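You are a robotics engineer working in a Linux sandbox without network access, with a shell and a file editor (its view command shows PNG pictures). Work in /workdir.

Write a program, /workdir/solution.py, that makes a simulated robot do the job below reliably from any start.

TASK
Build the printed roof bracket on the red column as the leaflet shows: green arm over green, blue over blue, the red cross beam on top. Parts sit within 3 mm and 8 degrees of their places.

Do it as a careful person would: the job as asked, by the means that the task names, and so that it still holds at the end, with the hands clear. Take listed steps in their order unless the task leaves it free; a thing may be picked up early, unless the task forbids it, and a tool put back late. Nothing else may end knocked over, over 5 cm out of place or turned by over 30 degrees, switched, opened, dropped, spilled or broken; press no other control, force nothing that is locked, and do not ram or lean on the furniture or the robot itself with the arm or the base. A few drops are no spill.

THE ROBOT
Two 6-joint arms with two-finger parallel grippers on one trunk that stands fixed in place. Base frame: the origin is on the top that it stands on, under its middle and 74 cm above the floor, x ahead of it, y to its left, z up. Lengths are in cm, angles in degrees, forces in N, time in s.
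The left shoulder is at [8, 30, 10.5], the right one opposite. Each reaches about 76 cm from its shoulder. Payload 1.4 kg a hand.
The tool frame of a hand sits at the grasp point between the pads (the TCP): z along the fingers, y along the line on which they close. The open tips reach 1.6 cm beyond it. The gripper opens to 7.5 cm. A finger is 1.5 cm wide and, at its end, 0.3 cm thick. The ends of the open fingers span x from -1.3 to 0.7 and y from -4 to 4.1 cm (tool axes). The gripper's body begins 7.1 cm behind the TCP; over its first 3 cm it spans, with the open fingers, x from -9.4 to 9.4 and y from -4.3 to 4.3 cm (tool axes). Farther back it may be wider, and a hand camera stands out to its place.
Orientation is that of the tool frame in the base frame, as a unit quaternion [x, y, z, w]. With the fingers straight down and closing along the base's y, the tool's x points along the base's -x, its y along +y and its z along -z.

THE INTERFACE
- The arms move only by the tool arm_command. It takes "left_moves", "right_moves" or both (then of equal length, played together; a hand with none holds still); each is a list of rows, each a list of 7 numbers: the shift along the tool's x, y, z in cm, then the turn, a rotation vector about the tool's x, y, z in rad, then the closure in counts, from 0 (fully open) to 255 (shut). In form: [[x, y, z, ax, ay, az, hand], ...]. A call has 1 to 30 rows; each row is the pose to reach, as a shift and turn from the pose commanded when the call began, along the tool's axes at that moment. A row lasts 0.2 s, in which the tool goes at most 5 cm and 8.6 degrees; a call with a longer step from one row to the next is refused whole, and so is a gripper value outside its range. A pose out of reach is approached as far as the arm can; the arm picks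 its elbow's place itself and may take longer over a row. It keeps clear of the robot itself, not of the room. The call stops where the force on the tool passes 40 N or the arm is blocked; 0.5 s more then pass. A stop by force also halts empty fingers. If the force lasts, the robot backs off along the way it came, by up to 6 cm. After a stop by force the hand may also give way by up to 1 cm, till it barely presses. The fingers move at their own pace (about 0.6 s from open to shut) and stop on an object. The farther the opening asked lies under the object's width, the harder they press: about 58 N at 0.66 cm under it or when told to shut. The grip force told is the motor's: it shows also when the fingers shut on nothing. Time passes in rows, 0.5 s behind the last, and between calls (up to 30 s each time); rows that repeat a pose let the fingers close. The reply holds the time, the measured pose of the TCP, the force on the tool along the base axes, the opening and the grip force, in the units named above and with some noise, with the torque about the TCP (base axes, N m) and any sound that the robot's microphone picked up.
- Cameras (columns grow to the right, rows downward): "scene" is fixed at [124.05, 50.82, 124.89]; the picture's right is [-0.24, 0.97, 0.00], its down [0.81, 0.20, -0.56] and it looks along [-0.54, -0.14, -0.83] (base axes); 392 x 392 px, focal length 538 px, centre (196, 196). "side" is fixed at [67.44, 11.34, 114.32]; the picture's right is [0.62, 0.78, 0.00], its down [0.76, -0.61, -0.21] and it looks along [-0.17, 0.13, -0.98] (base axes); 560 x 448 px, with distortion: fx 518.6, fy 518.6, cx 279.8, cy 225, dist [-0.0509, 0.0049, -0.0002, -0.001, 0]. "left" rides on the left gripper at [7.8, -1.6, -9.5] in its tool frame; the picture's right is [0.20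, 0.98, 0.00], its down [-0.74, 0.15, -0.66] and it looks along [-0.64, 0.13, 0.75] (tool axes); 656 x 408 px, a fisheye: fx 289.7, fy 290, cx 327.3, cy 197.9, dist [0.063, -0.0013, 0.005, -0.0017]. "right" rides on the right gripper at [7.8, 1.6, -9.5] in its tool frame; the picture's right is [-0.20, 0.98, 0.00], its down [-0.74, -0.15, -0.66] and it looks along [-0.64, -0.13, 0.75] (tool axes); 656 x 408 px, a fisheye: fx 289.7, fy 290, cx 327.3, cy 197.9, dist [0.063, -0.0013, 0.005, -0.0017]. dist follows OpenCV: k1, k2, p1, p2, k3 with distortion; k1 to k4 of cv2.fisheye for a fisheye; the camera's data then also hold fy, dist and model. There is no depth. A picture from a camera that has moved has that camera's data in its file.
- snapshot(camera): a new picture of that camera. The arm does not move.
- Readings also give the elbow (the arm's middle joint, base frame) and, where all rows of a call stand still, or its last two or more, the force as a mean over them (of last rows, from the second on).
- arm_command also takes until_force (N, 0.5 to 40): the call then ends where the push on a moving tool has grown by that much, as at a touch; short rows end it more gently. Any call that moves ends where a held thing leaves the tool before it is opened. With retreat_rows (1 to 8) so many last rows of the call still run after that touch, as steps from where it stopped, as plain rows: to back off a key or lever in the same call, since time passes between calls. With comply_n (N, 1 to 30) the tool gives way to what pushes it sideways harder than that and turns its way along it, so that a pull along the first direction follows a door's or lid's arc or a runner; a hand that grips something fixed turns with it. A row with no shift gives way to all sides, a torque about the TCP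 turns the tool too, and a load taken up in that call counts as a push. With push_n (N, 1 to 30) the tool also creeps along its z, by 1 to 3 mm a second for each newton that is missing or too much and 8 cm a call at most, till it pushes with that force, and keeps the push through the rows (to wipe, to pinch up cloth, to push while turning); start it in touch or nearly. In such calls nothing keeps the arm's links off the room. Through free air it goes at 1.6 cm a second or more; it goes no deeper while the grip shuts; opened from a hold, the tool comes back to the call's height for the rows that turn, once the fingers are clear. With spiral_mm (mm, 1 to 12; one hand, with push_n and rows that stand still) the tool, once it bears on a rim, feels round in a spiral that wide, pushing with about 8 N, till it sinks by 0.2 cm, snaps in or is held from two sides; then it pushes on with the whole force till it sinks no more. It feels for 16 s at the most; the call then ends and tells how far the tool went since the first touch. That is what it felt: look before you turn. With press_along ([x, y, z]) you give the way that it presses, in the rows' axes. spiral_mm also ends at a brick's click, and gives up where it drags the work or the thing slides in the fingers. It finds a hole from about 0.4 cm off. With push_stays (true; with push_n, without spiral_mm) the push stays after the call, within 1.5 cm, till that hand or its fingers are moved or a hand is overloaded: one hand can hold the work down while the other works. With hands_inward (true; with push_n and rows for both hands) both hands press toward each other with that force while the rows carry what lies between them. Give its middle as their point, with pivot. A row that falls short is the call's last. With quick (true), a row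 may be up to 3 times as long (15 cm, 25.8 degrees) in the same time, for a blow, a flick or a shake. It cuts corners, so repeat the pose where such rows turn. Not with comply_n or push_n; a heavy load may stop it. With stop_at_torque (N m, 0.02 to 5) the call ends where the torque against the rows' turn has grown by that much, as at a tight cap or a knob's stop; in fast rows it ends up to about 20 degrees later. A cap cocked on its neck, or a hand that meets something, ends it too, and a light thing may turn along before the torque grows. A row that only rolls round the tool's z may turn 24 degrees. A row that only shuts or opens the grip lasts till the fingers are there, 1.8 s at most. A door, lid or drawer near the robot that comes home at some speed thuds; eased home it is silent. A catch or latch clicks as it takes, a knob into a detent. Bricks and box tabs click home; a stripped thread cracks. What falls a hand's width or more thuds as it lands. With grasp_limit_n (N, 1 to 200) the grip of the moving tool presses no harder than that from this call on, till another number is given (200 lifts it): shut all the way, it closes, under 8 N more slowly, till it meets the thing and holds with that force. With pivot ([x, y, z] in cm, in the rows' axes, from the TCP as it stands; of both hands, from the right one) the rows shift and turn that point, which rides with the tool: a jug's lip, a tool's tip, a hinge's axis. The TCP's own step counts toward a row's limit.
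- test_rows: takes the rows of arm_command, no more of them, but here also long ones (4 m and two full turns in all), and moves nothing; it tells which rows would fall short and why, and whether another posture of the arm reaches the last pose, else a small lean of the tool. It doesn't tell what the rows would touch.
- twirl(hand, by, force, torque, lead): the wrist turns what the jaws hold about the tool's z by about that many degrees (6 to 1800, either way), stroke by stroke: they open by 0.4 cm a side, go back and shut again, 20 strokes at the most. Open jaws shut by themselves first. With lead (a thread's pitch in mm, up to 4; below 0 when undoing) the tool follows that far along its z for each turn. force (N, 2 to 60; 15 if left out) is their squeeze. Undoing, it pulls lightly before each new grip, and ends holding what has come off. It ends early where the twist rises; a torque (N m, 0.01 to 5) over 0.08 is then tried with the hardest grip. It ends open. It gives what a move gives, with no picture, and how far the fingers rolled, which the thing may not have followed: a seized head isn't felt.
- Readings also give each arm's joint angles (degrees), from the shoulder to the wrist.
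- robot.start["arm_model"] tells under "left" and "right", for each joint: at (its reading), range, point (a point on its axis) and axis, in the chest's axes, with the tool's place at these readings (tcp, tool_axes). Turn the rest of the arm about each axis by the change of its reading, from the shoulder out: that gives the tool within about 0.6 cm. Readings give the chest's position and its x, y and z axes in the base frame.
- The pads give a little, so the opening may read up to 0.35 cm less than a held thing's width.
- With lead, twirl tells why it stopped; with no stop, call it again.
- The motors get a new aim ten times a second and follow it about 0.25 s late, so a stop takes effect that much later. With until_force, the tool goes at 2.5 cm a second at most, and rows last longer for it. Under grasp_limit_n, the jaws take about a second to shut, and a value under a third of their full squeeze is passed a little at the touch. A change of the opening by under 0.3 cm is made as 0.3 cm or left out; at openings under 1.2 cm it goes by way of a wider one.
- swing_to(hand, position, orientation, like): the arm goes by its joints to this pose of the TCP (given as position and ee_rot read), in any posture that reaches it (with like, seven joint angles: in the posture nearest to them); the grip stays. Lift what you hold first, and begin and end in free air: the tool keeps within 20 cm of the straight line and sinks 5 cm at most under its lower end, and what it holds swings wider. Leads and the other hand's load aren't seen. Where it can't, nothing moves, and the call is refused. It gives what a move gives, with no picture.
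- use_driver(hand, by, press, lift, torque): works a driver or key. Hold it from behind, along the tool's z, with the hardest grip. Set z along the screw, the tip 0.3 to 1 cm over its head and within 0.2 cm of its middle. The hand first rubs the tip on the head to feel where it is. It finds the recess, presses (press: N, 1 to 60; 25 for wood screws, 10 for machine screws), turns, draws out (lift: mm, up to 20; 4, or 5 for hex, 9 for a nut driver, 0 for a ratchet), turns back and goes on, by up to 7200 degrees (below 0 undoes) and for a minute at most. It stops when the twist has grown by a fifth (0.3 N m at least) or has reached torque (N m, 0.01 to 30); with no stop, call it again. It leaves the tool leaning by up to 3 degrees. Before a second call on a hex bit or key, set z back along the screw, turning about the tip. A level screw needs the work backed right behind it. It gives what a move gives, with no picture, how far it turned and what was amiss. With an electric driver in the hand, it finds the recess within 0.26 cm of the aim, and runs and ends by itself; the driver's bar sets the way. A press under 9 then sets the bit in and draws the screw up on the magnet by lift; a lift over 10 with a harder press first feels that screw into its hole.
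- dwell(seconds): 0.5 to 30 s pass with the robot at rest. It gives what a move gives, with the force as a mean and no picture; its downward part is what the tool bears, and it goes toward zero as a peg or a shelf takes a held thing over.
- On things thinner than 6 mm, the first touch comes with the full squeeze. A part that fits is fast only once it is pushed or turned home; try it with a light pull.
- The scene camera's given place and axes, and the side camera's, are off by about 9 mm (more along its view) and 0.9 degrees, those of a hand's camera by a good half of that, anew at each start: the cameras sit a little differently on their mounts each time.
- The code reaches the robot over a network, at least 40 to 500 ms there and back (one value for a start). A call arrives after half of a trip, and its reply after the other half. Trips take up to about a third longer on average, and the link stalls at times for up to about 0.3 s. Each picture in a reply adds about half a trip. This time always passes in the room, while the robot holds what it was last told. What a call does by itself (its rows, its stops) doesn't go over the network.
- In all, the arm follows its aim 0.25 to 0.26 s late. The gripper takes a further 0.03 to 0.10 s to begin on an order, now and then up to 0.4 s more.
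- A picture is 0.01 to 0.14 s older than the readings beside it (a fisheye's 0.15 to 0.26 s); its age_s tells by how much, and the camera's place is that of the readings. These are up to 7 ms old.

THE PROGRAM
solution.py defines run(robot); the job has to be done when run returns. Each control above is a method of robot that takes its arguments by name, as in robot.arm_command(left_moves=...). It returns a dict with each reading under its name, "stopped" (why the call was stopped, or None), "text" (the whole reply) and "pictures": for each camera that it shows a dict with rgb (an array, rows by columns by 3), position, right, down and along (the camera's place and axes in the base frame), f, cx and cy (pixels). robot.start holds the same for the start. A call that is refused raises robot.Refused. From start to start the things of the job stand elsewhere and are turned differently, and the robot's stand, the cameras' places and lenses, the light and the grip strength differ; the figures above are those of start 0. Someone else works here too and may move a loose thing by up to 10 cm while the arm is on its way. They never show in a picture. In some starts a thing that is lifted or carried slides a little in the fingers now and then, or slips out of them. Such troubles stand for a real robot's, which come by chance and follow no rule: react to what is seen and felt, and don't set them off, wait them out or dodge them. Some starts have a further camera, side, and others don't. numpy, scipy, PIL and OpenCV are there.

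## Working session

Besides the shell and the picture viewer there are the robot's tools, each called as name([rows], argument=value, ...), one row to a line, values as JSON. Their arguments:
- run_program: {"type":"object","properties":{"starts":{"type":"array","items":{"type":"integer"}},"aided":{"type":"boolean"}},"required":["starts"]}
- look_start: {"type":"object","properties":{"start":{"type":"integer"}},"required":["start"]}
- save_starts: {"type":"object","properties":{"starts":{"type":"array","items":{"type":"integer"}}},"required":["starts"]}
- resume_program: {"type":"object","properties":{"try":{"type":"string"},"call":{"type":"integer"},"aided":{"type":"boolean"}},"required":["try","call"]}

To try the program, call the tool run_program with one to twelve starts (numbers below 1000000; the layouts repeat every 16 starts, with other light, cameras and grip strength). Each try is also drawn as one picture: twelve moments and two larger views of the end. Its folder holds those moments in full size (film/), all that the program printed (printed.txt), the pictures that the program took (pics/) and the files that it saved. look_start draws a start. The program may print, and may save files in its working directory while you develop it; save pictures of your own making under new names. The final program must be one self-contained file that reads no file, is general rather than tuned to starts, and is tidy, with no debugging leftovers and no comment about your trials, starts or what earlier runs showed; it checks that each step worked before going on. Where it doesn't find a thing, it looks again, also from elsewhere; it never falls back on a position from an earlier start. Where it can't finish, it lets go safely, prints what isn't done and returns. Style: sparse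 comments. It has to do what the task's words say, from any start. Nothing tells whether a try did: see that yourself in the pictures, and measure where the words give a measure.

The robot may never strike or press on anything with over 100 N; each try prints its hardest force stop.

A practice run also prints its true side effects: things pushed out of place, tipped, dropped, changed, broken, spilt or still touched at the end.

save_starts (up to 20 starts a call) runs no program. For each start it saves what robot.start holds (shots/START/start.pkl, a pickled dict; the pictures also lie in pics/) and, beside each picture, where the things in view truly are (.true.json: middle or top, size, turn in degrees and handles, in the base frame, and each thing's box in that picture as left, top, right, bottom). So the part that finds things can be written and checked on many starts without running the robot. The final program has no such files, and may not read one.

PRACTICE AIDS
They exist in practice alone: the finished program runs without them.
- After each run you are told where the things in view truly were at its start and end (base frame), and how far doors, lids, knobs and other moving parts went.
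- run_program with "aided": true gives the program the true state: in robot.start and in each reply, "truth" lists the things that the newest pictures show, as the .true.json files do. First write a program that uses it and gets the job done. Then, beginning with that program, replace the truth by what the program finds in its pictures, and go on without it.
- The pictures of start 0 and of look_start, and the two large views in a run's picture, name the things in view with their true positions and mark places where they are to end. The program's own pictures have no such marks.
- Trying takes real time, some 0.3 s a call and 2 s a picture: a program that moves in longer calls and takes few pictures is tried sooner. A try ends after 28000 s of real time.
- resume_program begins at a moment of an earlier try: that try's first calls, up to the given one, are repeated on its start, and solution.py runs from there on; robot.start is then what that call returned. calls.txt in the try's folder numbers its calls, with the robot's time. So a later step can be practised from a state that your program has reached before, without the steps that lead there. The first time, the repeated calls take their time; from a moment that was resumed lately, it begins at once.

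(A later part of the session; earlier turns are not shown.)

```bash
cd /workdir && cat s/a_geometry.py s/b_vision.py
```

```text
"""Builds the printed roof bracket on the column with one arm and its hand camera.

Lengths are in cm, angles in radians, poses are 4 x 4 matrices. The table top is z = 0.
"""
import itertools
from collections import Counter, namedtuple

import cv2
import numpy as np
from scipy.sparse.csgraph import dijkstra
from scipy.spatial import ConvexHull
from scipy.spatial.transform import Rotation

DEG = np.pi / 180
X, Y, Z = 0, 1, 2
norm = np.linalg.norm


class Setback(Exception):
    """A step didn't work out and has to be planned anew."""


class Lost(Setback):
    """A part doesn't show where it was."""

    def __init__(self, part):
        super().__init__(f'the {part.kind} does not show where it was')
        self.part = part


class Jammed(Setback):
    """A part doesn't sink into its place."""


class Awkward(Setback):
    def __init__(self, part):
        super().__init__(f'the {part.kind} cannot be put there as it is held')


class Stuck(Exception):
    """The job can't be finished."""


# ---------------------------------------------------------------- poses

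def shift(x=0., y=0., z=0.):
    T = np.tile(np.eye(4), np.broadcast(x, y, z).shape + (1, 1))
    T[..., 0, 3], T[..., 1, 3], T[..., 2, 3] = x, y, z
    return T


def turn(axis, angle):
    T = np.tile(np.eye(4), np.shape(angle) + (1, 1))
    i, j = (axis + 1) % 3, (axis + 2) % 3
    T[..., i, i] = T[..., j, j] = np.cos(angle)
    T[..., j, i] = np.sin(angle)
    T[..., i, j] = -T[..., j, i]
    return T


def pose(rotation, position):
    T = shift(*position)
    T[..., :3, :3] = rotation
    return T


def inv(T):
    return np.linalg.inv(T)


def exp(twist):
    return pose(Rotation.from_rotvec(twist[..., 3:]).as_matrix(), twist[..., :3].T)


def log(T):
    return np.concatenate([T[..., :3, 3], Rotation.from_matrix(T[..., :3, :3]).as_rotvec()], -1)


def adjoint(T):
    R = T[:3, :3]
    return np.block([[R, np.cross(T[:3, 3], R.T).T], [np.zeros((3, 3)), R]])


def apply(T, points):
    return points @ np.swapaxes(T[..., :3, :3], -1, -2) + T[..., None, :3, 3]


def unit(v):
    return v / (norm(v, axis=-1, keepdims=True) + 1e-12)


def heading(T):
    return np.arctan2(T[1, 0], T[0, 0])


def distance(A, B):
    return norm(A[..., :3, 3] - B[..., :3, 3], axis=-1)


# ---------------------------------------------------------------- the arm

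FOOT = {'left': np.array([6., 30., 10.5]), 'right': np.array([6., -30., 10.5])}
UPPER, FORE, FORE_RISE, WRIST = 26.403, 24.497, 6.002, 7.401
STRAIGHT = np.arctan2(FORE_RISE, FORE)
DOWN = turn(Y, np.pi)
FLANGE = shift(-4.4, 0, -16.63) @ DOWN
LOWEST = np.array([-148, -88, 2, -88, -88, -118]) * DEG
HIGHEST = np.array([148, 118, 175, 88, 88, 118]) * DEG


def links(hand, q):
    upper = shift(*FOOT[hand]) @ turn(Z, q[..., 0]) @ shift(2) @ turn(Y, q[..., 1])
    fore = upper @ shift(z=UPPER) @ turn(Y, q[..., 2] - np.pi / 2)
    wrist = fore @ shift(FORE, 0, FORE_RISE) @ turn(Y, q[..., 3] - np.pi / 2)
    tool = wrist @ shift(z=-WRIST) @ turn(X, q[..., 4]) @ turn(Z, q[..., 5]) @ FLANGE
    return upper, fore, wrist, tool


def joints_for(hand, T):
    """Joint angles for tool poses, and how far (cm) each lies beyond the stretched arm."""
    T = T @ inv(FLANGE)
    w = T[..., :3, 3] - FOOT[hand]
    swivel = np.arctan2(w[..., 1], w[..., 0])
    M = turn(Z, -swivel) @ T
    pitch = np.arctan2(M[..., 0, 2], M[..., 2, 2])
    r = np.hypot(w[..., 0], w[..., 1]) - 2 + WRIST * np.sin(pitch)
    z = w[..., 2] + WRIST * np.cos(pitch)
    fore = np.hypot(FORE, FORE_RISE)
    bend = np.arccos(np.clip((r * r + z * z - UPPER ** 2 - fore ** 2) / (2 * UPPER * fore), -1, 1))
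    shoulder = np.arctan2(r, z) - np.arctan2(fore * np.sin(bend), UPPER + fore * np.cos(bend))
    elbow = bend + STRAIGHT
    q = [swivel, shoulder, elbow, pitch + np.pi - shoulder - elbow,
         -np.arcsin(np.clip(M[..., 1, 2], -1, 1)), np.arctan2(M[..., 1, 0], M[..., 1, 1])]
    return np.stack(q, -1), np.hypot(r, z) - UPPER - fore


def gravity_load(hand, q):
    """The weight's torque on joints 2 to 6, each in parts of its usual size."""
    upper, fore, wrist, tool = links(hand, q)
    grip = tool @ shift(-4.4, 0, -9)
    roll = wrist @ shift(z=-WRIST)
    masses = [(1.4, upper @ shift(z=UPPER / 2)), (1., fore @ shift(FORE / 2, 0, 3)), (.47, wrist), (.4, roll),
              (.5, grip), (.1, tool @ shift(6, 0, -9))]
    axes = [(upper, Y, 0, 50), (fore, Y, 1, 50), (wrist, Y, 3, 10), (roll, X, 4, 5), (grip, Z, 5, 2)]
    return np.stack([sum(m * np.cross(A[..., :3, k], T[..., :3, 3] - A[..., :3, 3])[..., 2] for m, T in masses[first:])
                     / usual for A, k, first, usual in axes], -1)


def read_pose(reply, hand):
    return pose(Rotation.from_quat(reply[hand + '_ee_rot']).as_matrix(), reply[hand + '_position'])


def read_joints(reply, hand):
    """The joint readings, made finer with the reading of the tool's place."""
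    a, side = np.array(reply[hand + '_joint angles'], float), 1 if hand == 'right' else -1
    q = np.array([side * a[0], a[1], a[3], a[4], -side * (a[5] - 90), -side * a[6]]) * DEG
    p = links(hand, q + np.vstack([np.zeros(6), 1e-5 * np.eye(6)]))[3][:, :3, 3]
    J = (p[1:] - p[0]).T / 1e-5
    return q + J.T @ np.linalg.solve(J @ J.T + 200 * np.eye(3), np.array(reply[hand + '_position']) - p[0])


# ---------------------------------------------------------------- shapes

OTHER, RED, ORANGE, YELLOW, GREEN, BLUE, GREY, DARK, WOOD = range(9)


class Shape:
    """A union of convex pieces, with samples along its edges."""

    def __init__(self, colour, pieces, step=.12):
        self.colour, self.pieces, self.step = colour, pieces, step
        planes, samples = [], []
        for v in pieces:
            hull = ConvexHull(v)
            eq = hull.equations
            planes.append(eq[np.unique(eq.round(4) + 0., axis=0, return_index=True)[1]])
            for f, k in np.ndindex(*hull.neighbors.shape):
                g = hull.neighbors[f, k]
                if g > f and eq[f, :3] @ eq[g, :3] < .9999:
                    a, b = v[np.delete(hull.simplices[f], k)]
                    n = max(1, int(norm(b - a) / step))
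                    along = a + (np.arange(n)[:, None] + .5) / n * (b - a)
                    samples.append(np.c_[along, np.tile(np.r_[unit(b - a), eq[f, :3], eq[g, :3]], (n, 1))])
        self.planes = np.vstack(planes)
        self.first = np.cumsum([0] + [len(p) for p in planes])[:-1]
        self.corners = np.vstack(pieces)
        self.bounds = np.array([[v.min(0) for v in pieces], [v.max(0) for v in pieces]])
        s = np.vstack(samples)
        across = .02 * unit(s[:, 6:9] - s[:, 9:])
        s = s[(self.distance(s[:, :3] + across) > 1e-4) & (self.distance(s[:, :3] - across) > 1e-4)]
        self.points, self.tangents, self.faces1, self.faces2 = np.split(s, 4, axis=1)
        self.low, self.high = self.corners.min(0), self.corners.max(0)
        self.centre = (self.low + self.high) / 2
        self.radius = norm(self.corners - self.centre, axis=1).max()

    def distance(self, points):
        """A lower bound of each point's distance, negative inside."""
        planes = np.maximum.reduceat(points @ self.planes[:, :3].T + self.planes[:, 3], self.first, axis=1)
        boxes = norm(points[:, None] - np.clip(points[:, None], *self.bounds), axis=2)
        return np.where(planes > 0, np.maximum(planes, boxes), planes).min(1)

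    def cast(self, origin, rays):
        depth = np.full(len(rays), np.inf)
        w = self.centre - origin
        near = np.flatnonzero(w @ w - (rays @ w) ** 2 < self.radius ** 2)
        if len(near):
            slope = rays[near] @ self.planes[:, :3].T
            slope[np.abs(slope) < 1e-9] = 1e-9
            t = -(self.planes[:, :3] @ origin + self.planes[:, 3]) / slope
            enter = np.maximum.reduceat(np.where(slope < 0, t, -np.inf), self.first, axis=1)
            leave = np.minimum.reduceat(np.where(slope > 0, t, np.inf), self.first, axis=1)
            depth[near] = np.where((enter < leave) & (enter > 0), enter, np.inf).min(1)
        return depth


def box(xs, ys, zs):
    return np.array(list(itertools.product(xs, ys, zs)), float)


def tiers(*levels, x=0.):
    return np.vstack([box((x - half, x + half), (-half, half), [z]) for half, z in levels])


def discs(*levels, sides=32):
    angles = np.arange(sides) * 2 * np.pi / sides
    return np.vstack([np.c_[r * np.cos(angles), r * np.sin(angles), np.full(sides, z)] for r, z in levels])


def bar(profile, half):
    return np.array([[x, y, z] for x, z in profile for y in (-half, half)], float)


def around(piece, quarters):
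    return [apply(turn(Z, k * np.pi / 2), piece) for k in quarters]


PEG_INSET = 1.4


def arm_shape(colour, half):
    end = [(half - 1.85, 0), (half - .48, .52), (half, 1.29), (half, 2.41)]
    if colour == GREEN:
        notch, middle = [(.95, 0), (.95, 2.26), (1.1, 2.41)], (0, 1.2)
    else:
        notch, middle = [(1.1, 0), (.95, .15), (.95, 2.41)], (1.2, 2.41)
    peg = tiers((.4, 2.41), (.4, 3.), (.3, 3.1), x=half - PEG_INSET)
    return Shape(colour, around(bar(notch + end, .9), (0, 2)) + around(peg, (0, 2))
                 + [box((-.95, .95), (-.9, .9), middle)])


PLATE = np.vstack([tiers((6.6, 0), (6.8, 2.2))] + around(box((-7, 7), (-6.8, 6.8), (.35, 2.)), (0, 1)))
CAP_EAR = np.vstack([box((.94, 2.8), (.94, 2.8), (1.8, 2.8)), box((1.1, 2.8), (1.1, 2.8), [3.])])
BLOCK_WALL = bar([(.94, 1.21), (1.5, 1.21), (1.5, 2.1), (1.1, 2.1), (.94, 1.94)], 1.5)
SHAPES = {
    'base': [Shape(GREY, [PLATE, discs((3., 2.2), (2.45, 3.), sides=16)]),
             Shape(RED, [discs((2.19, 3.), (2.19, 7.2)), tiers((.8, 7.2), (.8, 8.13), (.68, 8.25))])],
    'cap': [Shape(ORANGE, [tiers((2.1, 0), (2.8, 1.22), (2.8, 1.8))] + around(CAP_EAR, range(4)))],
    'block': [Shape(YELLOW, [tiers((1., 0), (1.5, .82), (1.5, 1.21))] + around(BLOCK_WALL, (1, 3)))],
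    'short green arm': [arm_shape(GREEN, 6.2)],
    'short blue arm': [arm_shape(BLUE, 6.2)],
    'long green arm': [arm_shape(GREEN, 10.2)],
    'long blue arm': [arm_shape(BLUE, 10.2)],
    'cross beam': [Shape(RED, around(box((-10.8, 10.8), (-.87, .87), (.03, 1.97)), (0, 1)))],
}
COUNT = {kind: 8 if kind == 'block' else 1 for kind in SHAPES}
FOLDS = {kind: 4 if kind in ('base', 'cap', 'cross beam') else 2 for kind in SHAPES}

# The leaflet's steps: what goes where on the base, how deep it sinks in, and on which earlier places it rests.
Place = namedtuple('Place', 'kind pose depth supports')
QUARTER = [turn(Z, k * np.pi / 2) for k in range(4)]
PLACES = ([Place('cap', shift(z=7.2), 1.05, ()),
           Place('short green arm', shift(z=9.), 1.2, (0,)),
           Place('short blue arm', QUARTER[1] @ shift(z=9.), 2.4, (0, 1))]
          + [Place('block', QUARTER[k] @ shift(4.8, 0, 11.4), .7, (1 + k % 2,)) for k in range(4)]
          + [Place('long green arm', shift(z=12.6), .9, (3, 4, 5, 6)),
             Place('long blue arm', QUARTER[1] @ shift(z=12.6), 2.4, (4, 6, 7))]
          + [Place('block', QUARTER[k] @ shift(8.8, 0, 15.), .7, (7 + k % 2,)) for k in range(4)]
          + [Place('cross beam', shift(z=16.2), .9, (9, 10, 11, 12))])

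# The leaflet leans back from its lower edge, which runs along its x.
LEAFLET_LEAN = turn(X, -27 * DEG)
LEAFLET = Shape(GREY, [apply(LEAFLET_LEAN, box((-21, 21), (0, .3), (0, 30.2))), box((-21, 21), (0, 19.3), (0, .5)),
                       np.vstack([box((-16, 16), (0, 19.3), [0]), box((-16, 16), [13.5], [26.5])])], step=2)

# A finger by its sections in the tool frame: z, front x, back x, inner y, outer y in front, outer y behind.
FINGER_SECTIONS = np.array([[1.6, .54, -.5, -.08, .19, .19], [1.45, .52, -.76, -.07, .28, .28],
                            [0, .43, -2.31, .01, .55, .5], [-2, .52, -4.05, .12, 1.08, .9],
                            [-4.3, .5, -6.13, .25, 2.1, 1.6]])


def finger_shape(side):
    rings = [np.array([[front, side * inner, z], [back, side * inner, z], [front, side * a, z], [back, side * b, z]])
             for z, front, back, inner, a, b in FINGER_SECTIONS]
    return Shape(DARK, [np.vstack(pair) for pair in zip(rings, rings[1:])])


FINGERS = {side: finger_shape(side) for side in (-1, 1)}
PALM = Shape(OTHER, [box((-9.8, 1.2), (-6.8, 6.8), (-8, -3.7))], step=2)


def tilts(kind, angles):
    """Poses of a part on the table, tilted by each of the angles (in degrees) in each way that differs."""
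    shape = SHAPES[kind][0]
    poses = [turn(axis, angle * DEG) @ shift(*-shape.centre) for angle in angles for axis in (X, Y)
             if (axis == X or (kind == 'block' and angle % 180)) and (kind != 'cross beam' or angle < 20)]
    return [shift(z=-apply(T, shape.corners)[:, 2].min()) @ T for T in poses]


def levelled(T):
    return shift(*T[:2, 3]) @ turn(Z, heading(T))
# ---------------------------------------------------------------- pictures

WOOD_COLOUR = np.array([185, 140, 92], np.float32)
TINTS = np.array([[0, 0, 0], [.68, .17, .15], [.62, .26, .12], [.5, .41, .09], [.2, .56, .24], [.16, .28, .56],
                  [.36, .33, .31], [.36, .33, .31]], np.float32)
TINT_RANGE = np.array([0, .27, .2, .12, .27, .27, .09, 1])
CELL = .25
Body = namedtuple('Body', 'shape T part')
Edges = namedtuple('Edges', 'body rays normals depths')


def hsv(image):
    return cv2.split(cv2.cvtColor(image.astype(np.float32) / 255, cv2.COLOR_RGB2HSV))


def white_balance(picture):
    h, s, v = hsv(picture['rgb'])
    wood = (h > 20) & (h < 45) & (s > .33) & (s < .72) & (v > .3)
    return (WOOD_COLOUR / np.median(picture['rgb'][wood], 0) if wood.mean() > .02 else np.ones(3)).astype(np.float32)


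def camera_pose(picture):
    axes = np.array([picture['right'], picture['down'], picture['along']]).T
    return pose(Rotation.from_matrix(axes).as_matrix(), picture['position'])


class View:
    """One picture. Points and rays are given in the camera's frame."""

    def __init__(self, picture, gain):
        self.lens, self.f = picture, picture['f']
        self.image = picture['rgb'].astype(np.float32) * gain
        h, s, v = hsv(cv2.GaussianBlur(self.image, (0, 0), .7))
        self.labels = np.zeros(h.shape, np.uint8)
        self.labels[s < .3] = GREY
        self.labels[(h > 24) & (h < 36) & (s >= .33)] = WOOD
        self.labels[(v < .4) & (s < .45)] = DARK
        for colour, low, high, vivid in ((RED, -14, 11, .5), (ORANGE, 11, 23, .64), (YELLOW, 34.5, 55, .62),
                                         (YELLOW, 39, 55, .45), (GREEN, 65, 150, .3), (BLUE, 214, 260, .28)):
            self.labels[((h - low) % 360 < high - low) & (s > vivid) & (v > .08)] = colour
        self.white = (s < .22) & (v > .55)
        black = cv2.morphologyEx((picture['rgb'].max(2) < 9).astype(np.uint8), cv2.MORPH_OPEN, np.ones((5, 5)))
        self.valid = cv2.erode(1 - black, np.ones((7, 7)), borderValue=0)

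    def project(self, P):
        lens, k = self.lens, self.lens.get('dist')
        if lens.get('model') == 'fisheye':
            r = np.hypot(P[..., 0], P[..., 1]) + 1e-9
            angle = np.minimum(np.arctan2(r, P[..., 2]), 1.5)
< truncated lines 360-372 >
...  offsets = np.stack([columns - lens['cx'], (rows - lens['cy']) * self.f / lens.get('fy', self.f)], -1)
        radii = self.project(np.c_[np.sin(angles), 0 * angles, np.cos(angles)])[:, 0] - lens['cx']
        angle = np.interp(norm(offsets, axis=2, keepdims=True), radii, angles)
        return np.concatenate([np.sin(angle) * unit(offsets), np.cos(angle)], 2)

    def sample(self, layer, P, smooth=False):
        uv = self.project(P if P.ndim == 3 else P[:, None])
        values = cv2.remap(layer, uv, None, cv2.INTER_LINEAR if smooth else cv2.INTER_NEAREST)
        return values if P.ndim == 3 else values[:, 0]

    def across(self, layer, edges, pixels, smooth=False):
        steps = np.atleast_2d(pixels)[..., None] / self.f
        return self.sample(layer, edges.rays[:, None] + steps * edges.normals[:, None], smooth)

    def contour(self, body):
        shape, T = body.shape, body.T
        sight = shape.points - inv(T)[:3, 3]
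        rim = np.flatnonzero((sight * shape.faces1).sum(1) * (sight * shape.faces2).sum(1) < 0)
        P = apply(T, shape.points[rim])
        rays, depths = unit(P), norm(P, axis=1)
        normals = np.cross(shape.tangents[rim] @ T[:3, :3].T, rays)
        length = norm(normals, axis=1) * shape.step * self.f / depths
        outward = (shape.faces1[rim] + shape.faces2[rim]) @ T[:3, :3].T
        normals = unit(normals) * np.sign((normals * outward).sum(1))[:, None]
        keep = np.diff(np.floor(np.cumsum(np.minimum(1, length / 3))), prepend=0) > 0
        keep &= self.sample(self.valid, P) > 0
        return rays[keep], normals[keep], depths[keep]

    def outline(self, bodies, which):
        """Where the given bodies should show a clear border against something of another colour."""
        found = [(np.full(len(c[0]), i),) + c for i in which for c in [self.contour(bodies[i])]]
        edges = Edges(*map(np.concatenate, zip(*found)))
        rays = edges.rays[:, None] + np.array([-3, -.5, .5, 3])[:, None] / self.f * edges.normals[:, None]
        depth, hit = (a.reshape(-1, 4) for a in trace(bodies, unit(rays).reshape(-1, 3)))
        colours = np.array([b.shape.colour for b in bodies] + [WOOD])
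        seen, own = colours[hit], colours[edges.body]
        clear = ((hit[:, 1] == edges.body) & (seen[:, 0] == own) & (seen[:, 2] != own) & (seen[:, 3] == seen[:, 2])
                 & (depth[:, 2] > edges.depths - .05) & (depth[:, 3] > edges.depths - .3))
        return Edges(*(a[clear] for a in edges)), own[clear]

    def rough_border(self, edges, colours, reach):
        """Pixels from each edge sample to the nearest end of its colour."""
        steps = np.arange(-reach.max() - 4, reach.max() + 4.1)
        inside = self.across(self.labels, edges, steps) == colours[:, None]
        total = np.cumsum(np.c_[np.zeros(len(inside)), inside], 1)
        at = np.arange(4, len(steps) - 4)
        drop = (2 * total[:, at] - total[:, at - 3] - total[:, at + 3]) / 3
        offset = steps[at] - .5
        best = (drop - .25 * np.abs(offset) / reach[:, None] - 9 * (np.abs(offset) > reach[:, None])).argmax(1)
        return offset[None, best], drop[None, np.arange(len(best)), best] > .6

    def fine_border(self, edges, colours, reach):
        """The same to a fraction of a pixel: once by tint alone, which ignores shading, and once by any contrast."""
        steps = np.arange(-reach - 3, reach + 3.1, .5)
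        rgb = self.across(self.image, edges, steps, True)
        finger, each, at = colours == DARK, np.arange(len(colours)), np.arange(6, len(steps) - 6)
        tint = (rgb + 2) / (rgb.sum(2, keepdims=True) + 6) - TINTS[colours][:, None]
        glare = (TINTS[GREY] - TINTS[colours])[:, None]
        paling = np.clip((tint * unit(glare)).sum(2, keepdims=True), 0, norm(glare, axis=2, keepdims=True))
        bright = np.log(rgb + 5)

        def rise(values):
            return (values[:, at + 2] + values[:, at + 3] - values[:, at - 2] - values[:, at - 3]) / 2

        by_tint = np.where(finger[:, None], .1 * rise(bright.max(2)), rise(norm(tint, axis=2)))
        by_contrast = .15 * norm(rise(bright), axis=2) * ~finger[:, None]
        results = []
        for strength, strange, shading in ((by_tint, tint, ~finger), (by_contrast, tint - paling * unit(glare), 0 * each)):
            best = at[(strength * (1 - .3 * (steps[at] / (reach + .5)) ** 2)).argmax(1)]
            offset, sharp = self.refine(edges, steps[best], shading)
            fitting = norm(strange[each, best - 5], axis=1) < TINT_RANGE[colours]
            results.append((offset, sharp & fitting & (strength[each, best - 6] > .035)))
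        return map(np.array, zip(*results))

    def refine(self, edges, start, shading):
        """Where the border lies when the light on both sides of it is mixed linearly."""
        offset = start
        for _ in range(3):
            light = 255 * (self.across(self.image, edges, offset[:, None] + np.arange(-2.5, 2.6, .5), True) / 255) ** 2.2
            inner = light[:, :2].mean(1)
            change = light[:, -2:].mean(1) - inner
            shade = unit(inner + 1e-3) * shading[:, None]
            axis = unit(change - .9 * shade * (change * shade).sum(1, keepdims=True))
            contrast = (change * axis).sum(1) + 1e-6
            share = ((light[:, 2:-2] - inner[:, None]) * axis[:, None]).sum(2) / contrast[:, None]
            offset = offset + np.clip((.5 - share).sum(1) / 2, -1, 1)
        return offset, (contrast > 4) & (np.abs(offset - start) < 1.5)


def trace(bodies, rays):
    depth, hit = np.full(len(rays), np.inf), np.full(len(rays), -1)
    for i, body in enumerate(bodies):
        d = body.shape.cast(inv(body.T)[:3, 3], rays @ body.T[:3, :3])
        nearer = d < depth
        depth[nearer], hit[nearer] = d[nearer], i
    return depth, hit


def grid(centre, half, z, cell=CELL):
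    steps = np.arange(-half, half + 1) * cell
    return np.stack(np.broadcast_arrays(centre[0] + steps, centre[1] + steps[:, None], z), -1)


def grow(mask, cells):
    return cv2.dilate(mask.astype(np.uint8), cv2.getStructuringElement(cv2.MORPH_ELLIPSE, (2 * cells + 1,) * 2)) > 0


class TopView:
    """A picture laid out on a level plane, in which upright parts are found by their outlines."""

    def __init__(self, view, camera, bodies, centre, reach):
        self.eye = camera[:3, 3]
        self.points = grid(centre, int(reach / CELL), 1.)
        self.local = apply(inv(camera), self.points)
        self.labels = view.sample(view.labels, self.local)
        steep = self.eye[2] - 1 > .27 * norm(self.local, axis=2)
        self.valid = (view.sample(view.valid, self.local) > 0) & steep
        self.dull = grow(~grow(~np.isin(self.labels, (GREY, DARK)), 4), 5)
        self.bodies, self.camera = list(bodies), camera

    def covered(self, where):
        """What of the given cells lies behind things that are known already."""
        mask = np.zeros(self.valid.shape, bool)
        mask[where] = trace(self.bodies, unit(self.local[where]))[1] >= 0
        return mask

    def shadow(self, shape, T, centre, half):
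        mask = np.zeros((2 * half + 1,) * 2, np.uint8)
        for piece in shape.pieces:
            sight = apply(T, piece) - self.eye
            flat = self.eye[:2] + sight[:, :2] * (1 - self.eye[2]) / np.minimum(sight[:, 2:], -1)
            corners = np.round(((flat - centre[:2]) / CELL + half) * 16).astype(np.int32)
            cv2.fillConvexPoly(mask, cv2.convexHull(corners), 1, shift=4)
        return mask

    def match(self, kind, blob):
        """The pose of a part of this kind that best covers the blob, its score, and whether it shows whole."""
        shapes, cells = SHAPES[kind], np.argwhere(blob)
        row, col = cells.mean(0).round().astype(int)
        centre = self.points[row, col]
        slant = norm(centre[:2] - self.eye[:2]) / (self.eye[2] - centre[2])
        half = int((shapes[0].radius * 1.15 + (9 if kind == 'base' else 2.5) * slant + 1) / CELL)
        play = int(min(np.ptp(cells, axis=0).max() / 2 + 6, 40))
        size = half + play
        near = np.zeros_like(blob)
        near[max(0, row - size):row + size + 1, max(0, col - size):col + size + 1] = True

        def cut(layer):
            return np.pad(layer, size)[row:row + 2 * size + 1, col:col + 2 * size + 1]

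        labels, known = cut(self.labels), cut(self.covered(near & self.valid))
        unknown = known | ~cut(self.valid) | (cut(self.dull) & (kind != 'base'))
        worth = [np.where(unknown, .05 - .3 * known, np.where(labels == s.colour, 1, -.8)).astype(np.float32)
                 * (.2 if s.colour == GREY else 1) for s in shapes]
        best = -np.inf, None
        for yaw in np.arange(0, 360 / FOLDS[kind], 10 if shapes[0].radius < 5 else 4) * DEG:
            T = shift(*centre[:2]) @ turn(Z, yaw)
            masks = [self.shadow(s, T, centre, half) for s in shapes]
            masks[0] = masks[0] > sum(masks[1:])
            score = sum(cv2.matchTemplate(w, m.astype(np.float32), cv2.TM_CCORR) for w, m in zip(worth, masks))
            r, c = np.unravel_index(score.argmax(), score.shape)
            if score[r, c] > best[0]:
                best = score[r, c], shift((c - play) * CELL, (r - play) * CELL) @ T
        score, T = best
        masks = [self.shadow(s, T, centre, size) > 0 for s in shapes]
        whole, masks[0] = np.any(masks, 0), masks[0] > sum(masks[1:])
        ring = grow(whole, 4) & ~grow(whole, 2) & ~known & cut(self.valid)
        filled = min((labels[m & ~unknown] == s.colour).sum() / (m & ~unknown).sum().clip(1) for s, m in zip(shapes, masks))
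        on_table = np.isin(labels[ring], (WOOD, RED, ORANGE, YELLOW, GREEN, BLUE)).sum() >= .5 * ring.sum()
        return score, T, filled > .6 and unknown[whole].mean() < .15 and on_table

    def find(self, region):
        """Parts that the known things don't account for."""
        found = []
        for colour in (RED, ORANGE, GREEN, BLUE, YELLOW):
            kinds = [k for k, shapes in SHAPES.items() if shapes[-1].colour == colour]
            left = (self.labels == colour) & self.valid
            left &= ~grow(self.covered(left), 3)
            for _ in range(12):
                count, index, stats, _ = cv2.connectedComponentsWithStats(left.astype(np.uint8))
                if count < 2 or stats[1:, 4].max() * CELL ** 2 < (4 if colour == YELLOW else 11):
                    break
                blob = index == 1 + stats[1:, 4].argmax()
                if region(self.points[blob].mean(0)):
                    (_, T, whole), kind = max(((self.match(k, blob), k) for k in kinds), key=lambda m: m[0][0])
                    if whole:
                        found.append((kind, T))
                        self.bodies += [Body(s, inv(self.camera) @ T, None) for s in SHAPES[kind]]
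                        blob = grow(self.covered(blob), 3) if self.covered(blob).any() else blob
                left &= ~blob
        return found


Blob = namedtuple('Blob', 'point ray area extent')
COMPASS = turn(Z, np.arange(16) * np.pi / 8)[:, :2, 0].T.astype(np.float32)


class Silhouette:
    """The patches of one colour in a picture that the known things don't account for."""

    def __init__(self, view, camera, bodies, colour):
        self.view, self.camera, self.eye = view, camera, camera[:3, 3]
        rays, coloured = view.rays(), view.labels == colour
        depth, hit = (a.reshape(coloured.shape) for a in trace(bodies, rays.reshape(-1, 3)))
        known = np.array([b.shape.colour == colour or b.shape is LEAFLET for b in bodies] + [False])[hit]
        self.depth = (np.minimum(depth, 999) * view.valid).astype(np.float32)
        self.outside = cv2.distanceTransform((~coloured).astype(np.uint8), cv2.DIST_L2, 5)
        rays = rays @ camera[:3, :3].T
        depth = np.minimum(depth, self.eye[2] / np.maximum(-rays[..., 2], 1e-3)) - 1
        strange = grow(~grow(~coloured | grow(known, 4), 2), 2) & (view.valid > 0) & (depth < 75)
        count, index = cv2.connectedComponents(strange.astype(np.uint8))
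        self.blobs = []
        for mask in (index == i for i in range(1, count)):
            ray, far = unit(rays[mask].mean(0)), np.median(depth[mask])
            area = mask.sum() * (far / view.f) ** 2
            if area > 1.5:
                self.blobs.append(Blob(self.eye + far * ray, ray, area, (np.argwhere(mask)[:, ::-1] @ COMPASS).max(0)))

    def near(self, point, radius):
        """The blob that lies nearest to the point, and any others within the radius."""
        misses = [norm(np.cross(blob.ray, point - self.eye)) for blob in self.blobs]
        return [self.blobs[i] for i in np.argsort(misses) if misses[i] < max(radius, min(min(misses) + .01, 7))]

    def mismatch(self, points, blobs):
        """How far (cm) each set of points lies outside the colour, and falls short of covering the blobs."""
        view, P = self.view, apply(inv(self.camera), points).astype(np.float32)
        depth, pixels = norm(P, axis=2), view.project(P)
        hidden = cv2.remap(self.depth, pixels, None, cv2.INTER_NEAREST) < depth - .3
        outside = cv2.remap(self.outside, pixels, None, cv2.INTER_LINEAR) * ~hidden * depth / view.f
        short = (np.max([b.extent for b in blobs], 0) - (pixels @ COMPASS).max(1)) * depth[:, :1] / view.f
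        return 3 * np.minimum(outside, 2).mean(1) + np.clip(short, 0, 2).mean(1)


def likely_poses(kind, silhouettes, point, random):
    """The poses near the point, of whatever tilt, that best explain the silhouettes."""
    shape = SHAPES[kind][0]
    for _ in range(3):
        seen = [(s, blobs) for s in silhouettes for blobs in [s.near(point, shape.radius - 2)] if blobs]
        across = [(np.eye(3) - np.outer(ray, ray), s.eye) for s, blobs in seen
                  for ray in [unit(sum(b.ray * b.area for b in blobs))]] + [(.02 * np.eye(3), point)]
        point = np.linalg.solve(sum(A for A, _ in across), sum(A @ eye for A, eye in across))
    if len(seen) < 2:
        return []
    points = np.vstack([shape.corners, shape.points[::len(shape.points) // 50]]) - shape.centre
    rests = np.array([pose(T[:3, :3], np.zeros(3)) for T in tilts(kind, (0, 55, 90, 135, 180))])
    poses = (shift(*point) @ turn(Z, np.arange(0, 360, 24) * DEG)[:, None] @ rests).reshape(-1, 4, 4)
    half = shape.high - shape.centre
    scale = np.r_[1, 1, 1, 1 / np.hypot(half[[1, 2, 0]], half[[2, 0, 1]])]
    for step in np.geomspace(.15 * shape.radius, .04, 45):
        twists = random.normal(size=(10, len(poses), 6)) * (random.random((10, len(poses), 6)) < .5) * scale * step
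        twists[0] = 0
        trials = poses @ exp(twists.reshape(-1, 6)).reshape(10, -1, 4, 4)
        P = apply(trials.reshape(-1, 4, 4), points)
        costs = (sum(s.mismatch(P, blobs) for s, blobs in seen) + np.maximum(0, -P[..., 2].min(1))).reshape(10, -1)
        order = np.argsort(costs.min(0))[:max(24, int(.95 * len(poses)))]
        poses = trials[costs.argmin(0)[order], order]
    return list(poses @ shift(*-shape.centre))
```

```bash
cd /workdir && cat s/c_scene.py
```

```text
# ---------------------------------------------------------------- what the robot knows

# Errors of the arm and its camera, estimated together with the poses of the parts.
STAND, OFFSETS, SAG, GRIP, DRIFT, MOUNT, BLUR = (slice(*s) for s in
                                                 ((0, 3), (3, 8), (8, 13), (13, 16), (16, 22), (22, 28), (28, 29)))
DOUBT = np.r_[1., np.array([1.5, 1.5, 2, 2, 3, 3, 3, 1, 1, 1, .7, .5]) * DEG, .25, .15, .25,
              [.1] * 3, [.15 * DEG] * 3, .35, .35, .7, [.35 * DEG] * 3, .2]
ERRORS = len(DOUBT)
Fit = namedtuple('Fit', 'errors poses cov expected matched bare')


def spread(T, shifts, turns):
    """The covariance of a pose whose doubts are given along the outer axes."""
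    A = np.kron(np.eye(2), T[:3, :3].T)
    return A @ np.diag(np.r_[shifts, np.multiply(turns, DEG)] ** 2) @ A.T


def lying(T):
    return T, spread(T, (1.5, 1.5, .015), (.12, .12, 12))


def nearly(T, level):
    return T, spread(T, (.3, .3, .015), (.12, .12, 5)) if level else spread(T, (.2, .2, .2), (1.5, 1.5, 1.5))


def anyhow(T):
    return T, spread(T, (.5, .5, .5), (7, 7, 7))


class Part:
    def __init__(self, kind, T):
        self.kind, self.T, self.shapes = kind, T, SHAPES[kind]
        self.place = None
        self.support = 0
        self.lead = 0

    def centre(self):
        return apply(self.T, self.shapes[0].centre[None])[0]

    def upright(self):
        return self.T[2, 2] > .99


def symmetries(kind):
    turns = QUARTER[::4 // FOLDS[kind]]
    return turns + [S @ shift(z=2) @ DOWN for S in turns] if kind == 'cross beam' else turns


def nearest_twin(kind, T, near):
    return max((T @ S for S in symmetries(kind)), key=lambda A: (A[:3, :3] * near[:3, :3]).sum())


def misfit(kind, T, goal):
    error = log(inv(goal) @ nearest_twin(kind, T, goal))
    return norm(error[:3]), norm(error[3:])


class Scene:
    """A Kalman filter over the arm's errors and the parts' poses, fed with outlines in the hand's pictures."""

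    def __init__(self, hand, mount):
        self.hand, self.mount = hand, mount
        self.errors, self.cov = np.zeros(ERRORS), np.diag(DOUBT ** 2)
        self.parts, self.held = [], None
        self.leaflet, self.table = None, None
        self.dropped, self.last_seen = set(), {}
        self.last_q = None

    def stand(self, errors):
        foot = shift(*FOOT[self.hand][:2])
        return foot @ exp(np.r_[0, 0, errors[STAND], 0]) @ inv(foot)

    def bend(self, q, errors):
        return np.concatenate([0 * q[..., :1], errors[OFFSETS] + errors[SAG] * gravity_load(self.hand, q)], -1)

    def links(self, q, errors=None):
        errors = self.errors if errors is None else errors
        frames = [self.stand(errors) @ T for T in links(self.hand, q + self.bend(q, errors))]
        return frames[:3] + [frames[3] @ shift(*errors[GRIP]) @ exp(errors[DRIFT])]

    def tool(self, q, errors=None):
        return self.links(q, errors)[3]

    def camera_mount(self, errors=None):
        return self.mount @ exp((self.errors if errors is None else errors)[MOUNT])

    def camera(self, q):
        return self.tool(q) @ self.camera_mount()

    def joints_for(self, T):
        """The readings at which the tool truly is at T, and how far they stay from the arm's limits."""
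        errors = self.errors
        bent, excess = joints_for(self.hand, inv(self.stand(errors)) @ T @ inv(shift(*errors[GRIP]) @ exp(errors[DRIFT])))
        q = bent - self.bend(bent - self.bend(bent, errors), errors)
        slack = np.minimum(q - LOWEST, HIGHEST - q).min(-1)
        return q, np.minimum(np.minimum(slack, q[..., 2] - STRAIGHT - 3 * DEG), np.where(excess < 0, np.inf, -1))

    def sensitivity(self, q, errors):
        back = inv(self.tool(q, errors))
        return np.array([log(back @ self.tool(q, errors + 1e-5 * e)) for e in np.eye(ERRORS)]).T / 1e-5

    def uncertainty(self, q):
        J = self.sensitivity(q, self.errors)[:3]
        return np.sqrt(np.trace(J @ self.cov[:ERRORS, :ERRORS] @ J.T))

    def of_kind(self, kind):
        return [p for p in self.parts if p.kind == kind]

    def loose(self):
        return [p for p in self.parts if p.place is None and p.kind != 'base' and p is not self.held]

    def slot(self, part):
        first = ERRORS + 6 * self.parts.index(part)
        return slice(first, first + 6)

    def reset(self, part, T, cov):
        if part not in self.parts:
            self.parts.append(part)
            self.cov = np.pad(self.cov, (0, 6))
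        s = self.slot(part)
        self.cov[s], self.cov[:, s] = 0, 0
        part.T, self.cov[s, s] = T, cov

    def loosen(self, part, shifts, turns):
        s = self.slot(part)
        self.cov[s, s] += spread(part.T, shifts, turns)

    def tie(self, part, anchor, relative, shifts, turns):
        """Takes in that the part sits on the anchor as it should, within the given play."""
        H = np.zeros((6, len(self.cov)))
        H[:, self.slot(part)], H[:, self.slot(anchor)] = np.eye(6), -adjoint(inv(relative))
        gain = self.cov @ H.T @ inv(H @ self.cov @ H.T + spread(np.eye(4), shifts, turns))
        x = -gain @ log(inv(anchor.T @ relative) @ part.T)
        self.errors, self.cov = self.errors + x[:ERRORS], self.cov - gain @ H @ self.cov
        self.cov = (self.cov + self.cov.T) / 2
        for p in self.parts:
            p.T = p.T @ exp(x[self.slot(p)])

    def fixed(self, part):
        """Whether the part is in the hand or in the bracket, and so can't just have been moved away."""
        return part is self.held or part.place is not None or (
            part.kind == 'base' and any(p.place is not None for p in self.parts))

    def missing(self):
        return [kind for kind in SHAPES if len(self.of_kind(kind)) < COUNT[kind]]

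    def surplus(self, kind):
        return len(self.of_kind(kind)) > COUNT[kind]

    def forget(self, part, hint=True):
        if hint:
            self.last_seen[part.kind] = part.T[:3, 3]
        self.cov = np.delete(np.delete(self.cov, self.slot(part), 0), self.slot(part), 1)
        self.parts.remove(part)
        if part is self.held:
            self.held = None

    def take(self, part, q):
        """The fingers centre the part and square it up."""
        T = inv(self.tool(q)) @ part.T
        axis = T[:3, np.abs(T[1, :3]).argmax()]
        skew = np.cross(axis * np.sign(axis[1]), (0, 1, 0))
        T = exp(np.r_[0, 0, 0, skew]) @ T
        peg = np.sign(inv(T)[0, 3]) * (part.shapes[0].high[0] - PEG_INSET)
        T[1, 3] -= T[1] @ ((peg, 0, 1.2, 1) if 'arm' in part.kind else (0, 0, 0, 1))
        more = 1 + 10 * norm(skew)
        self.reset(part, T, spread(T, (.1 * more, .03 * more, .1 * more), (.6 + 40 * abs(skew[0]), 1.5 * more, .6)))
        self.held, part.place = part, None

    def wander(self, q):
        """The arm's remaining error is much the same in like postures, and new in others."""
        keep = 0. if self.last_q is None else np.exp(-norm(q - self.last_q) / (40 * DEG))
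        self.errors[DRIFT] *= keep
        self.cov[DRIFT] *= keep
        self.cov[:, DRIFT] *= keep
        self.cov[DRIFT, DRIFT] += np.diag((1.03 - keep ** 2) * DOUBT[DRIFT] ** 2)
        self.last_q = q

    def bodies(self, q, gap, errors=None, poses=None):
        """All that the camera may see, in its frame."""
        from_tool = inv(self.camera_mount(errors))
        from_table = from_tool @ inv(self.tool(q, errors))
        bodies = [Body(shape, (from_tool if p is self.held else from_table) @ (poses[p] if poses else p.T), p)
                  for p in self.parts for shape in p.shapes]
        bodies += [Body(shape, from_tool @ shift(y=side * gap / 2), 'finger') for side, shape in FINGERS.items()]
        bodies.append(Body(PALM, from_tool, None))
        return bodies if self.leaflet is None else bodies + [Body(LEAFLET, from_table @ self.leaflet, None)]

    def fit(self, view, q, gap, fresh, skip, earlier=None):
        """Fits the picture. Parts in `fresh` start anew from a pose and covariance, which ride along with the camera."""
        errors = earlier.errors if earlier else self.errors
        tool, sensitivity = self.tool(q, errors), self.sensitivity(q, errors)
        doubt, means, ride = self.cov.copy(), {p: p.T for p in self.parts}, np.eye(len(self.cov))
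        x = np.r_[errors - self.errors, np.zeros(6 * len(self.parts))]
        for part, (T, own) in fresh.items():
            s = self.slot(part)
            if part is not self.held:
                ride[s, :ERRORS] = spread(T, (1, 1, 0), (0, 0, 1 / DEG)) @ adjoint(inv(T) @ tool) @ sensitivity
            doubt[s], doubt[:, s], x[s] = 0, 0, ride[s] @ x
            means[part], doubt[s, s] = T @ inv(exp(x[s])), own
        cov = ride @ doubt @ ride.T
        if earlier:
            doubt[:ERRORS], doubt[:, :ERRORS] = 0, 0
            doubt[:ERRORS, :ERRORS] = earlier.cov[:ERRORS, :ERRORS] + cov[:ERRORS, :ERRORS] / 25
            for part in set(earlier.poses).intersection(self.parts).difference(fresh):
                x[self.slot(part)] = log(inv(means[part]) @ earlier.poses[part])
        prior, arm = inv(cov), np.zeros((6, len(x)))
        arm[:, :ERRORS] = adjoint(inv(self.camera_mount())) @ sensitivity
        needed, widest = {}, np.inf
        for limit in (40, 20, 10, 5, 2.5, 2, 1.5):
            if limit > 2 * widest:
                continue
            errors = self.errors + x[:ERRORS]
            poses = {p: means[p] @ exp(x[self.slot(p)]) for p in self.parts}
            bodies = self.bodies(q, gap, errors, poses)
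            which = [i for i, b in enumerate(bodies) if b.part is not None and b.part not in skip]
            edges, colours = view.outline(bodies, which) if which else (None, [])
            if not len(colours):
                return Fit(errors, poses, cov, {}, {}, {})
            P = edges.rays * edges.depths[:, None]
            pull = edges.normals * (view.f / edges.depths)[:, None]
            J, reach, weight = np.zeros((len(P), len(x))), np.zeros(len(P)), np.zeros(len(P))
            for i in np.unique(edges.body):
                part, mine = bodies[i].part, edges.body == i
                moves = np.zeros_like(arm) if part == 'finger' or part is self.held else -arm
                moves[:, MOUNT] -= np.eye(6)
                if part != 'finger':
                    moves[:, self.slot(part)] = adjoint(bodies[i].T)
                rows = np.c_[pull[mine], np.cross(P[mine], pull[mine])]
                J[mine] = rows @ moves
                if i not in needed:
                    variance = ((rows @ (moves @ doubt @ moves.T)) * rows).sum(1).max()
                    needed[i] = np.clip(3 * np.sqrt(variance), 2.5, 14 if part in fresh and part is not self.held else 40)
                reach[mine] = min(limit, needed[i])
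                weight[mine] = min(1, 40 / mine.sum())
            widest = max(needed.values())
            J[:, BLUR] = 1
            if reach.max() > 4:
                offset, found = view.rough_border(edges, colours, reach)
            else:
                offset, found = view.fine_border(edges, colours, reach.max())
            miss = errors[BLUR] - offset - J @ x
            for _ in range(5):
                trust = found * weight / (1 + ((miss + J @ x) / np.maximum(.5, .3 * reach)) ** 2) / (reach / 3) ** 2
                trust[1:] *= .4 * ~found[0]
                information = prior + J.T @ (J * trust.sum(0)[:, None])
                x = -np.linalg.solve(information, J.T @ (trust * miss).sum(0))
        good = (found & (np.abs(miss + J @ x) < 1)).any(0)
        wood = view.across(view.labels, edges, -np.maximum(3, .6 * view.f / edges.depths)[:, None])[:, 0] == WOOD
        owners = [bodies[i].part for i in edges.body]
        counts = [{p: int(sum(f for o, f in zip(owners, flags) if o is p)) for p in set(owners)}
                  for flags in (np.ones(len(P)), good, wood)]
        return Fit(self.errors + x[:ERRORS], {p: means[p] @ exp(x[self.slot(p)]) for p in self.parts},
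                   inv(information), *counts)

    def observe(self, view, q, gap, fresh=None, fingers=False, search=True):
        """Takes in a picture; returns for each part the share and number of its edge samples that fit."""
        self.wander(q)
        fresh, skip = dict(fresh or {}), set() if fingers else {'finger'}
        fit = self.fit(view, q, gap, fresh, skip)
        fit = self.follow_strays(view, q, gap, fit, fresh, skip)
        for _ in range(2 if search else 0):
            new = self.find_new(view, q, gap, fit, skip)
            if not new:
                break
            fresh.update({p: lying(p.T) for p in new})
            fit = self.fit(view, q, gap, fresh, skip, fit)
            fit = self.weigh_rivals(view, q, gap, fit, fresh, skip, new)
            wrong = [p for p in new if share(fit, p) < .55 or fit.expected.get(p, 0) < 15]
            fresh.update({p: lying(fit.poses[p]) for p in new})
            outdated = [p for p in self.parts if p not in new and not self.fixed(p) and any(
                n.kind == p.kind and (distance(fit.poses[n], fit.poses[p]) < 2 or (COUNT[p.kind] == 1 and p in skip))
                for n in new if n not in wrong)]
            for part in wrong + outdated:
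                self.forget(part, hint=False)
                fresh.pop(part, None)
            fit = self.fit(view, q, gap, fresh, skip, fit)
            if len(wrong) == len(new):
                break
        fit = self.weigh_rivals(view, q, gap, fit, fresh, skip, [p for p in self.parts if p.support])
        self.errors, self.cov = fit.errors, fit.cov
        for part in self.parts:
            part.T = fit.poses[part]
            part.support += fit.matched.get(part, 0)
        return {p: (0. if p in skip else share(fit, p), fit.expected.get(p, 99 * (p in skip))) for p in self.parts}

    def follow_strays(self, view, q, gap, fit, fresh, skip):
        """Parts that don't fit may have shifted a little; else they are left out, or are gone."""
        distinct = [self.held] + [p for p in self.loose() if p.kind != 'block' and fit.expected.get(p, 0) >= 40]
        strays = [p for p in self.parts if fit.expected.get(p, 0) >= 15 and share(fit, p) < (.72 if p in distinct else .45)]
        if all(p.place is None for p in strays):
            strays = [p for p in strays if p.kind != 'base' or not self.fixed(p)]
        if not strays:
            return fit
        trial = {p: self.slid(p.T) if p is self.held else lying(p.T) if p.upright() and p.T[2, 3] < .3 else anyhow(p.T)
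                 for p in strays}
        other = self.fit(view, q, gap, {**fresh, **trial}, skip, fit)
        for part in strays:
            gone = fit.bare[part] > (.2 if part in distinct else .65) * fit.expected[part]
            if share(other, part) > np.clip(share(fit, part) + .25, .6, .88) and other.expected[part] >= 25:
                fresh[part] = other.poses[part], trial[part][1]
            elif not self.fixed(part) and (gone or self.surplus(part.kind)):
                self.forget(part)
                fresh.pop(part, None)
            elif share(fit, part) < .33:
                skip.add(part)
        return self.fit(view, q, gap, fresh, skip, fit)

    @staticmethod
    def slid(T):
        return T, spread(T, (.6, .06, .6), (2, 10, 2))

    def find_new(self, view, q, gap, fit, skip):
        camera = self.tool(q, fit.errors) @ self.camera_mount(fit.errors)
        foot = FOOT[self.hand][:2]
        bodies = [b for b in self.bodies(q, gap, fit.errors, fit.poses)
                  if b.part not in skip or b.part == 'finger' or self.fixed(b.part)]

        def in_reach(p):
            return norm(p[:2] - foot) < 86 and p[0] > -12

        top = TopView(view, camera, bodies, camera[:2, 3], min(70, 3 * camera[2, 3] + 10))
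        new = [Part(kind, T) for kind, T in top.find(in_reach)
               if kind not in self.dropped and sum(map(self.fixed, self.of_kind(kind))) < COUNT[kind]]
        for part in new:
            self.reset(part, *lying(part.T))
        return new

    def weigh_rivals(self, view, q, gap, fit, fresh, skip, parts):
        """A block looks much the same after a quarter turn; each picture votes on which turn it has."""
        blocks = [p for p in parts if p.kind == 'block' and fit.expected.get(p, 0) >= 15 and (p.lead < 60 or share(fit, p) < .8)]
        if not blocks:
            return fit
        trials = [{p: nearly(fit.poses[p] @ Q, p.upright() and not self.fixed(p)) for p in blocks} for Q in QUARTER[:2]]
        now, then = (self.fit(view, q, gap, {**fresh, **trial}, skip, fit) for trial in trials)
        for part in blocks:
            if max(share(now, part), share(then, part)) > .6:
                part.lead = min(80, part.lead + np.clip(merit(now, part) - merit(then, part), -30, 30))
        turned = [p for p in blocks if p.lead < 0]
        for part in turned:
            fresh[part], part.lead = (then.poses[part], trials[1][part][1]), -part.lead
        return self.fit(view, q, gap, fresh, skip, fit) if turned else fit

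    def adopt(self, kind, poses, looks):
        """Takes in a part at that one of the poses whose outline suits the pictures best, if any does."""
        part, distinct, results = Part(kind, np.eye(4)), [], []
        for T in poses:
            if all(misfit(kind, T, other)[1] > 15 * DEG for other in distinct):
                distinct.append(T)
        others = set(self.parts) | {'finger'}
        self.reset(part, *anyhow(part.T))
        for T in distinct[:8]:
            own, fits = spread(T, (.15, .15, .15), (5, 5, 5)), []
            for look in looks * 2:
                fits.append(self.fit(*look, {part: (T, own + spread(T, (.07, .07, .07), (1, 1, 1)))}, others))
                T, own = fits[-1].poses[part], fits[-1].cov[self.slot(part), self.slot(part)]
            fits = fits[len(looks):]
            results.append((sum(merit(f, part) for f in fits), np.mean([share(f, part) for f in fits]), T))
        _, fitting, T = max(results, key=lambda result: result[0], default=(0, 0, None))
        if fitting < .55:
            self.forget(part, hint=False)
            return False
        part.T = T = nearest_twin(kind, T, np.eye(4))
        self.reset(part, *(lying(levelled(T)) if part.upright() and T[2, 3] < .3 else anyhow(T)))
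        for look in looks:
            self.observe(*look, search=False)
        return True


class Map:
    """The table top and the leaflet, from pictures taken all round."""
    CELL, HALF = .5, 170

    def __init__(self, scene, views):
        self.centre = FOOT[scene.hand][:2] + (15, 0)
        self.views = [(view, inv(scene.camera(q))) for view, q in views]
        wood = self.votes(0, lambda v: np.where(v.labels == WOOD, 1., -.6 * np.isin(v.labels, (GREY, OTHER))))
        top = wood > .1
        for part in scene.parts:
            corners = self.cells(apply(part.T, part.shapes[0].corners))
            top |= grow(cv2.fillConvexPoly(np.zeros(top.shape, np.uint8), cv2.convexHull(corners), 1), 6)
        inner = ~grow(grow(~grow(top, 2), 2), 4)
        _, index, stats, _ = cv2.connectedComponentsWithStats(inner.astype(np.uint8))
        homes = [index[y, x] for p in scene.parts for x, y in self.cells(p.T[None, :3, 3]) if index[y, x]]
        self.room = cv2.distanceTransform(np.isin(index, homes).astype(np.uint8), cv2.DIST_L2, 5) * self.CELL

    def cells(self, points):
        return np.clip(np.round((points[..., :2] - self.centre) / self.CELL) + self.HALF, 0, 2 * self.HALF).astype(np.int32)

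    def lookup(self, layer, points):
        cells = self.cells(points)
        return layer[cells[..., 1], cells[..., 0]]

    def votes(self, z, opinion):
        points, total, count = grid(self.centre, self.HALF, z, self.CELL), 0, 1
        for view, to_camera in self.views:
            P = apply(to_camera, points)
            seen = (view.sample(view.valid, P) > 0) & (view.sample(view.labels, P) != DARK)
            total, count = total + seen * view.sample(opinion(view).astype(np.float32), P), count + seen
        return total / count

    def find_leaflet(self):
        def paper(view):
            return np.where(view.white, 1., -1.5 * (view.labels == WOOD))

        along = np.r_[-20.5, np.arange(-18, 19, 4), 20.5, -21.5, 21.5, -24, 24]
        weights = np.r_[2, np.ones(10), 2, -2, -2, -1, -1]
        rows = [(apply(LEAFLET_LEAN, box(along, [0], [s])), weights) for s in (.8, 7, 14, 21, 28)]
        rows += [(box(along[:12], [y], [0]), -np.ones(12)) for y in (-.6, -2)]
        layers = [self.votes(points[0, 2], paper) for points, _ in rows]
        top = (self.room > 0).astype(np.uint8)
        outline = cv2.fillConvexPoly(top, cv2.convexHull(cv2.findNonZero(top)), 1)
        best, score = shift(*self.centre), 0
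        for span, step, sweep, angle in ((66, 2, 180, 6), (2.5, .5, 6, 1.5), (.6, .2, 1.5, .5)):
            moves, score = np.arange(-span, span + .01, step), -np.inf
            offsets = box(moves, moves, [0])[:, None]
            for T in best @ turn(Z, np.arange(-sweep, sweep + .01, angle) * DEG):
                total = sum(self.lookup(layer, apply(T, points) + offsets) @ w for layer, (points, w) in zip(layers, rows))
                total *= self.lookup(outline, apply(T, box((-15, 15), (0, 14), [0])) + offsets).min(1)
                if total.max() > score:
                    score, best = total.max(), shift(*offsets[total.argmax(), 0]) @ T
        return best, score


class Lookout:
    """The fixed camera, which shows when a part has left its place."""

    def __init__(self, picture, parts):
        self.gain, self.to_camera, self.margin = white_balance(picture), inv(camera_pose(picture)), 3
        view, middle = View(picture, self.gain), shift(*np.mean([p.centre() for p in parts], 0))
        marks = [(cv2.distanceTransform((view.labels != shape.colour).astype(np.uint8), cv2.DIST_L2, 5),
                  apply(p.T, shape.points[::5])) for p in parts for shape in p.shapes]
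        for step in (1.5, .6, .25, .1):
            x, y, yaw, depth = (np.indices((7,) * 4).reshape(4, -1) - 3) * step
            trials = shift(z=2 * depth) @ self.to_camera @ middle @ shift(x, y) @ turn(Z, yaw * DEG) @ inv(middle)
            misses = sum(np.minimum(view.sample(away, apply(trials, points), True), 4).mean(1) for away, points in marks)
            self.to_camera = trials[misses.argmin()]

    def gone(self, picture, parts):
        """The parts in whose place the bare table shows. Each alarm makes it less touchy."""
        view = View(picture, self.gain)
        bare = (~grow(view.labels != WOOD, self.margin)).astype(np.uint8)
        gone = [p for p in parts if view.sample(bare, apply(self.to_camera @ p.T, p.shapes[0].points)).mean() > .15]
        self.margin += bool(gone)
        return gone


def share(fit, part):
    return fit.matched.get(part, 0) / max(1, fit.expected.get(part, 0))


def merit(fit, part):
    return 2 * fit.matched.get(part, 0) - fit.expected.get(part, 0)
```

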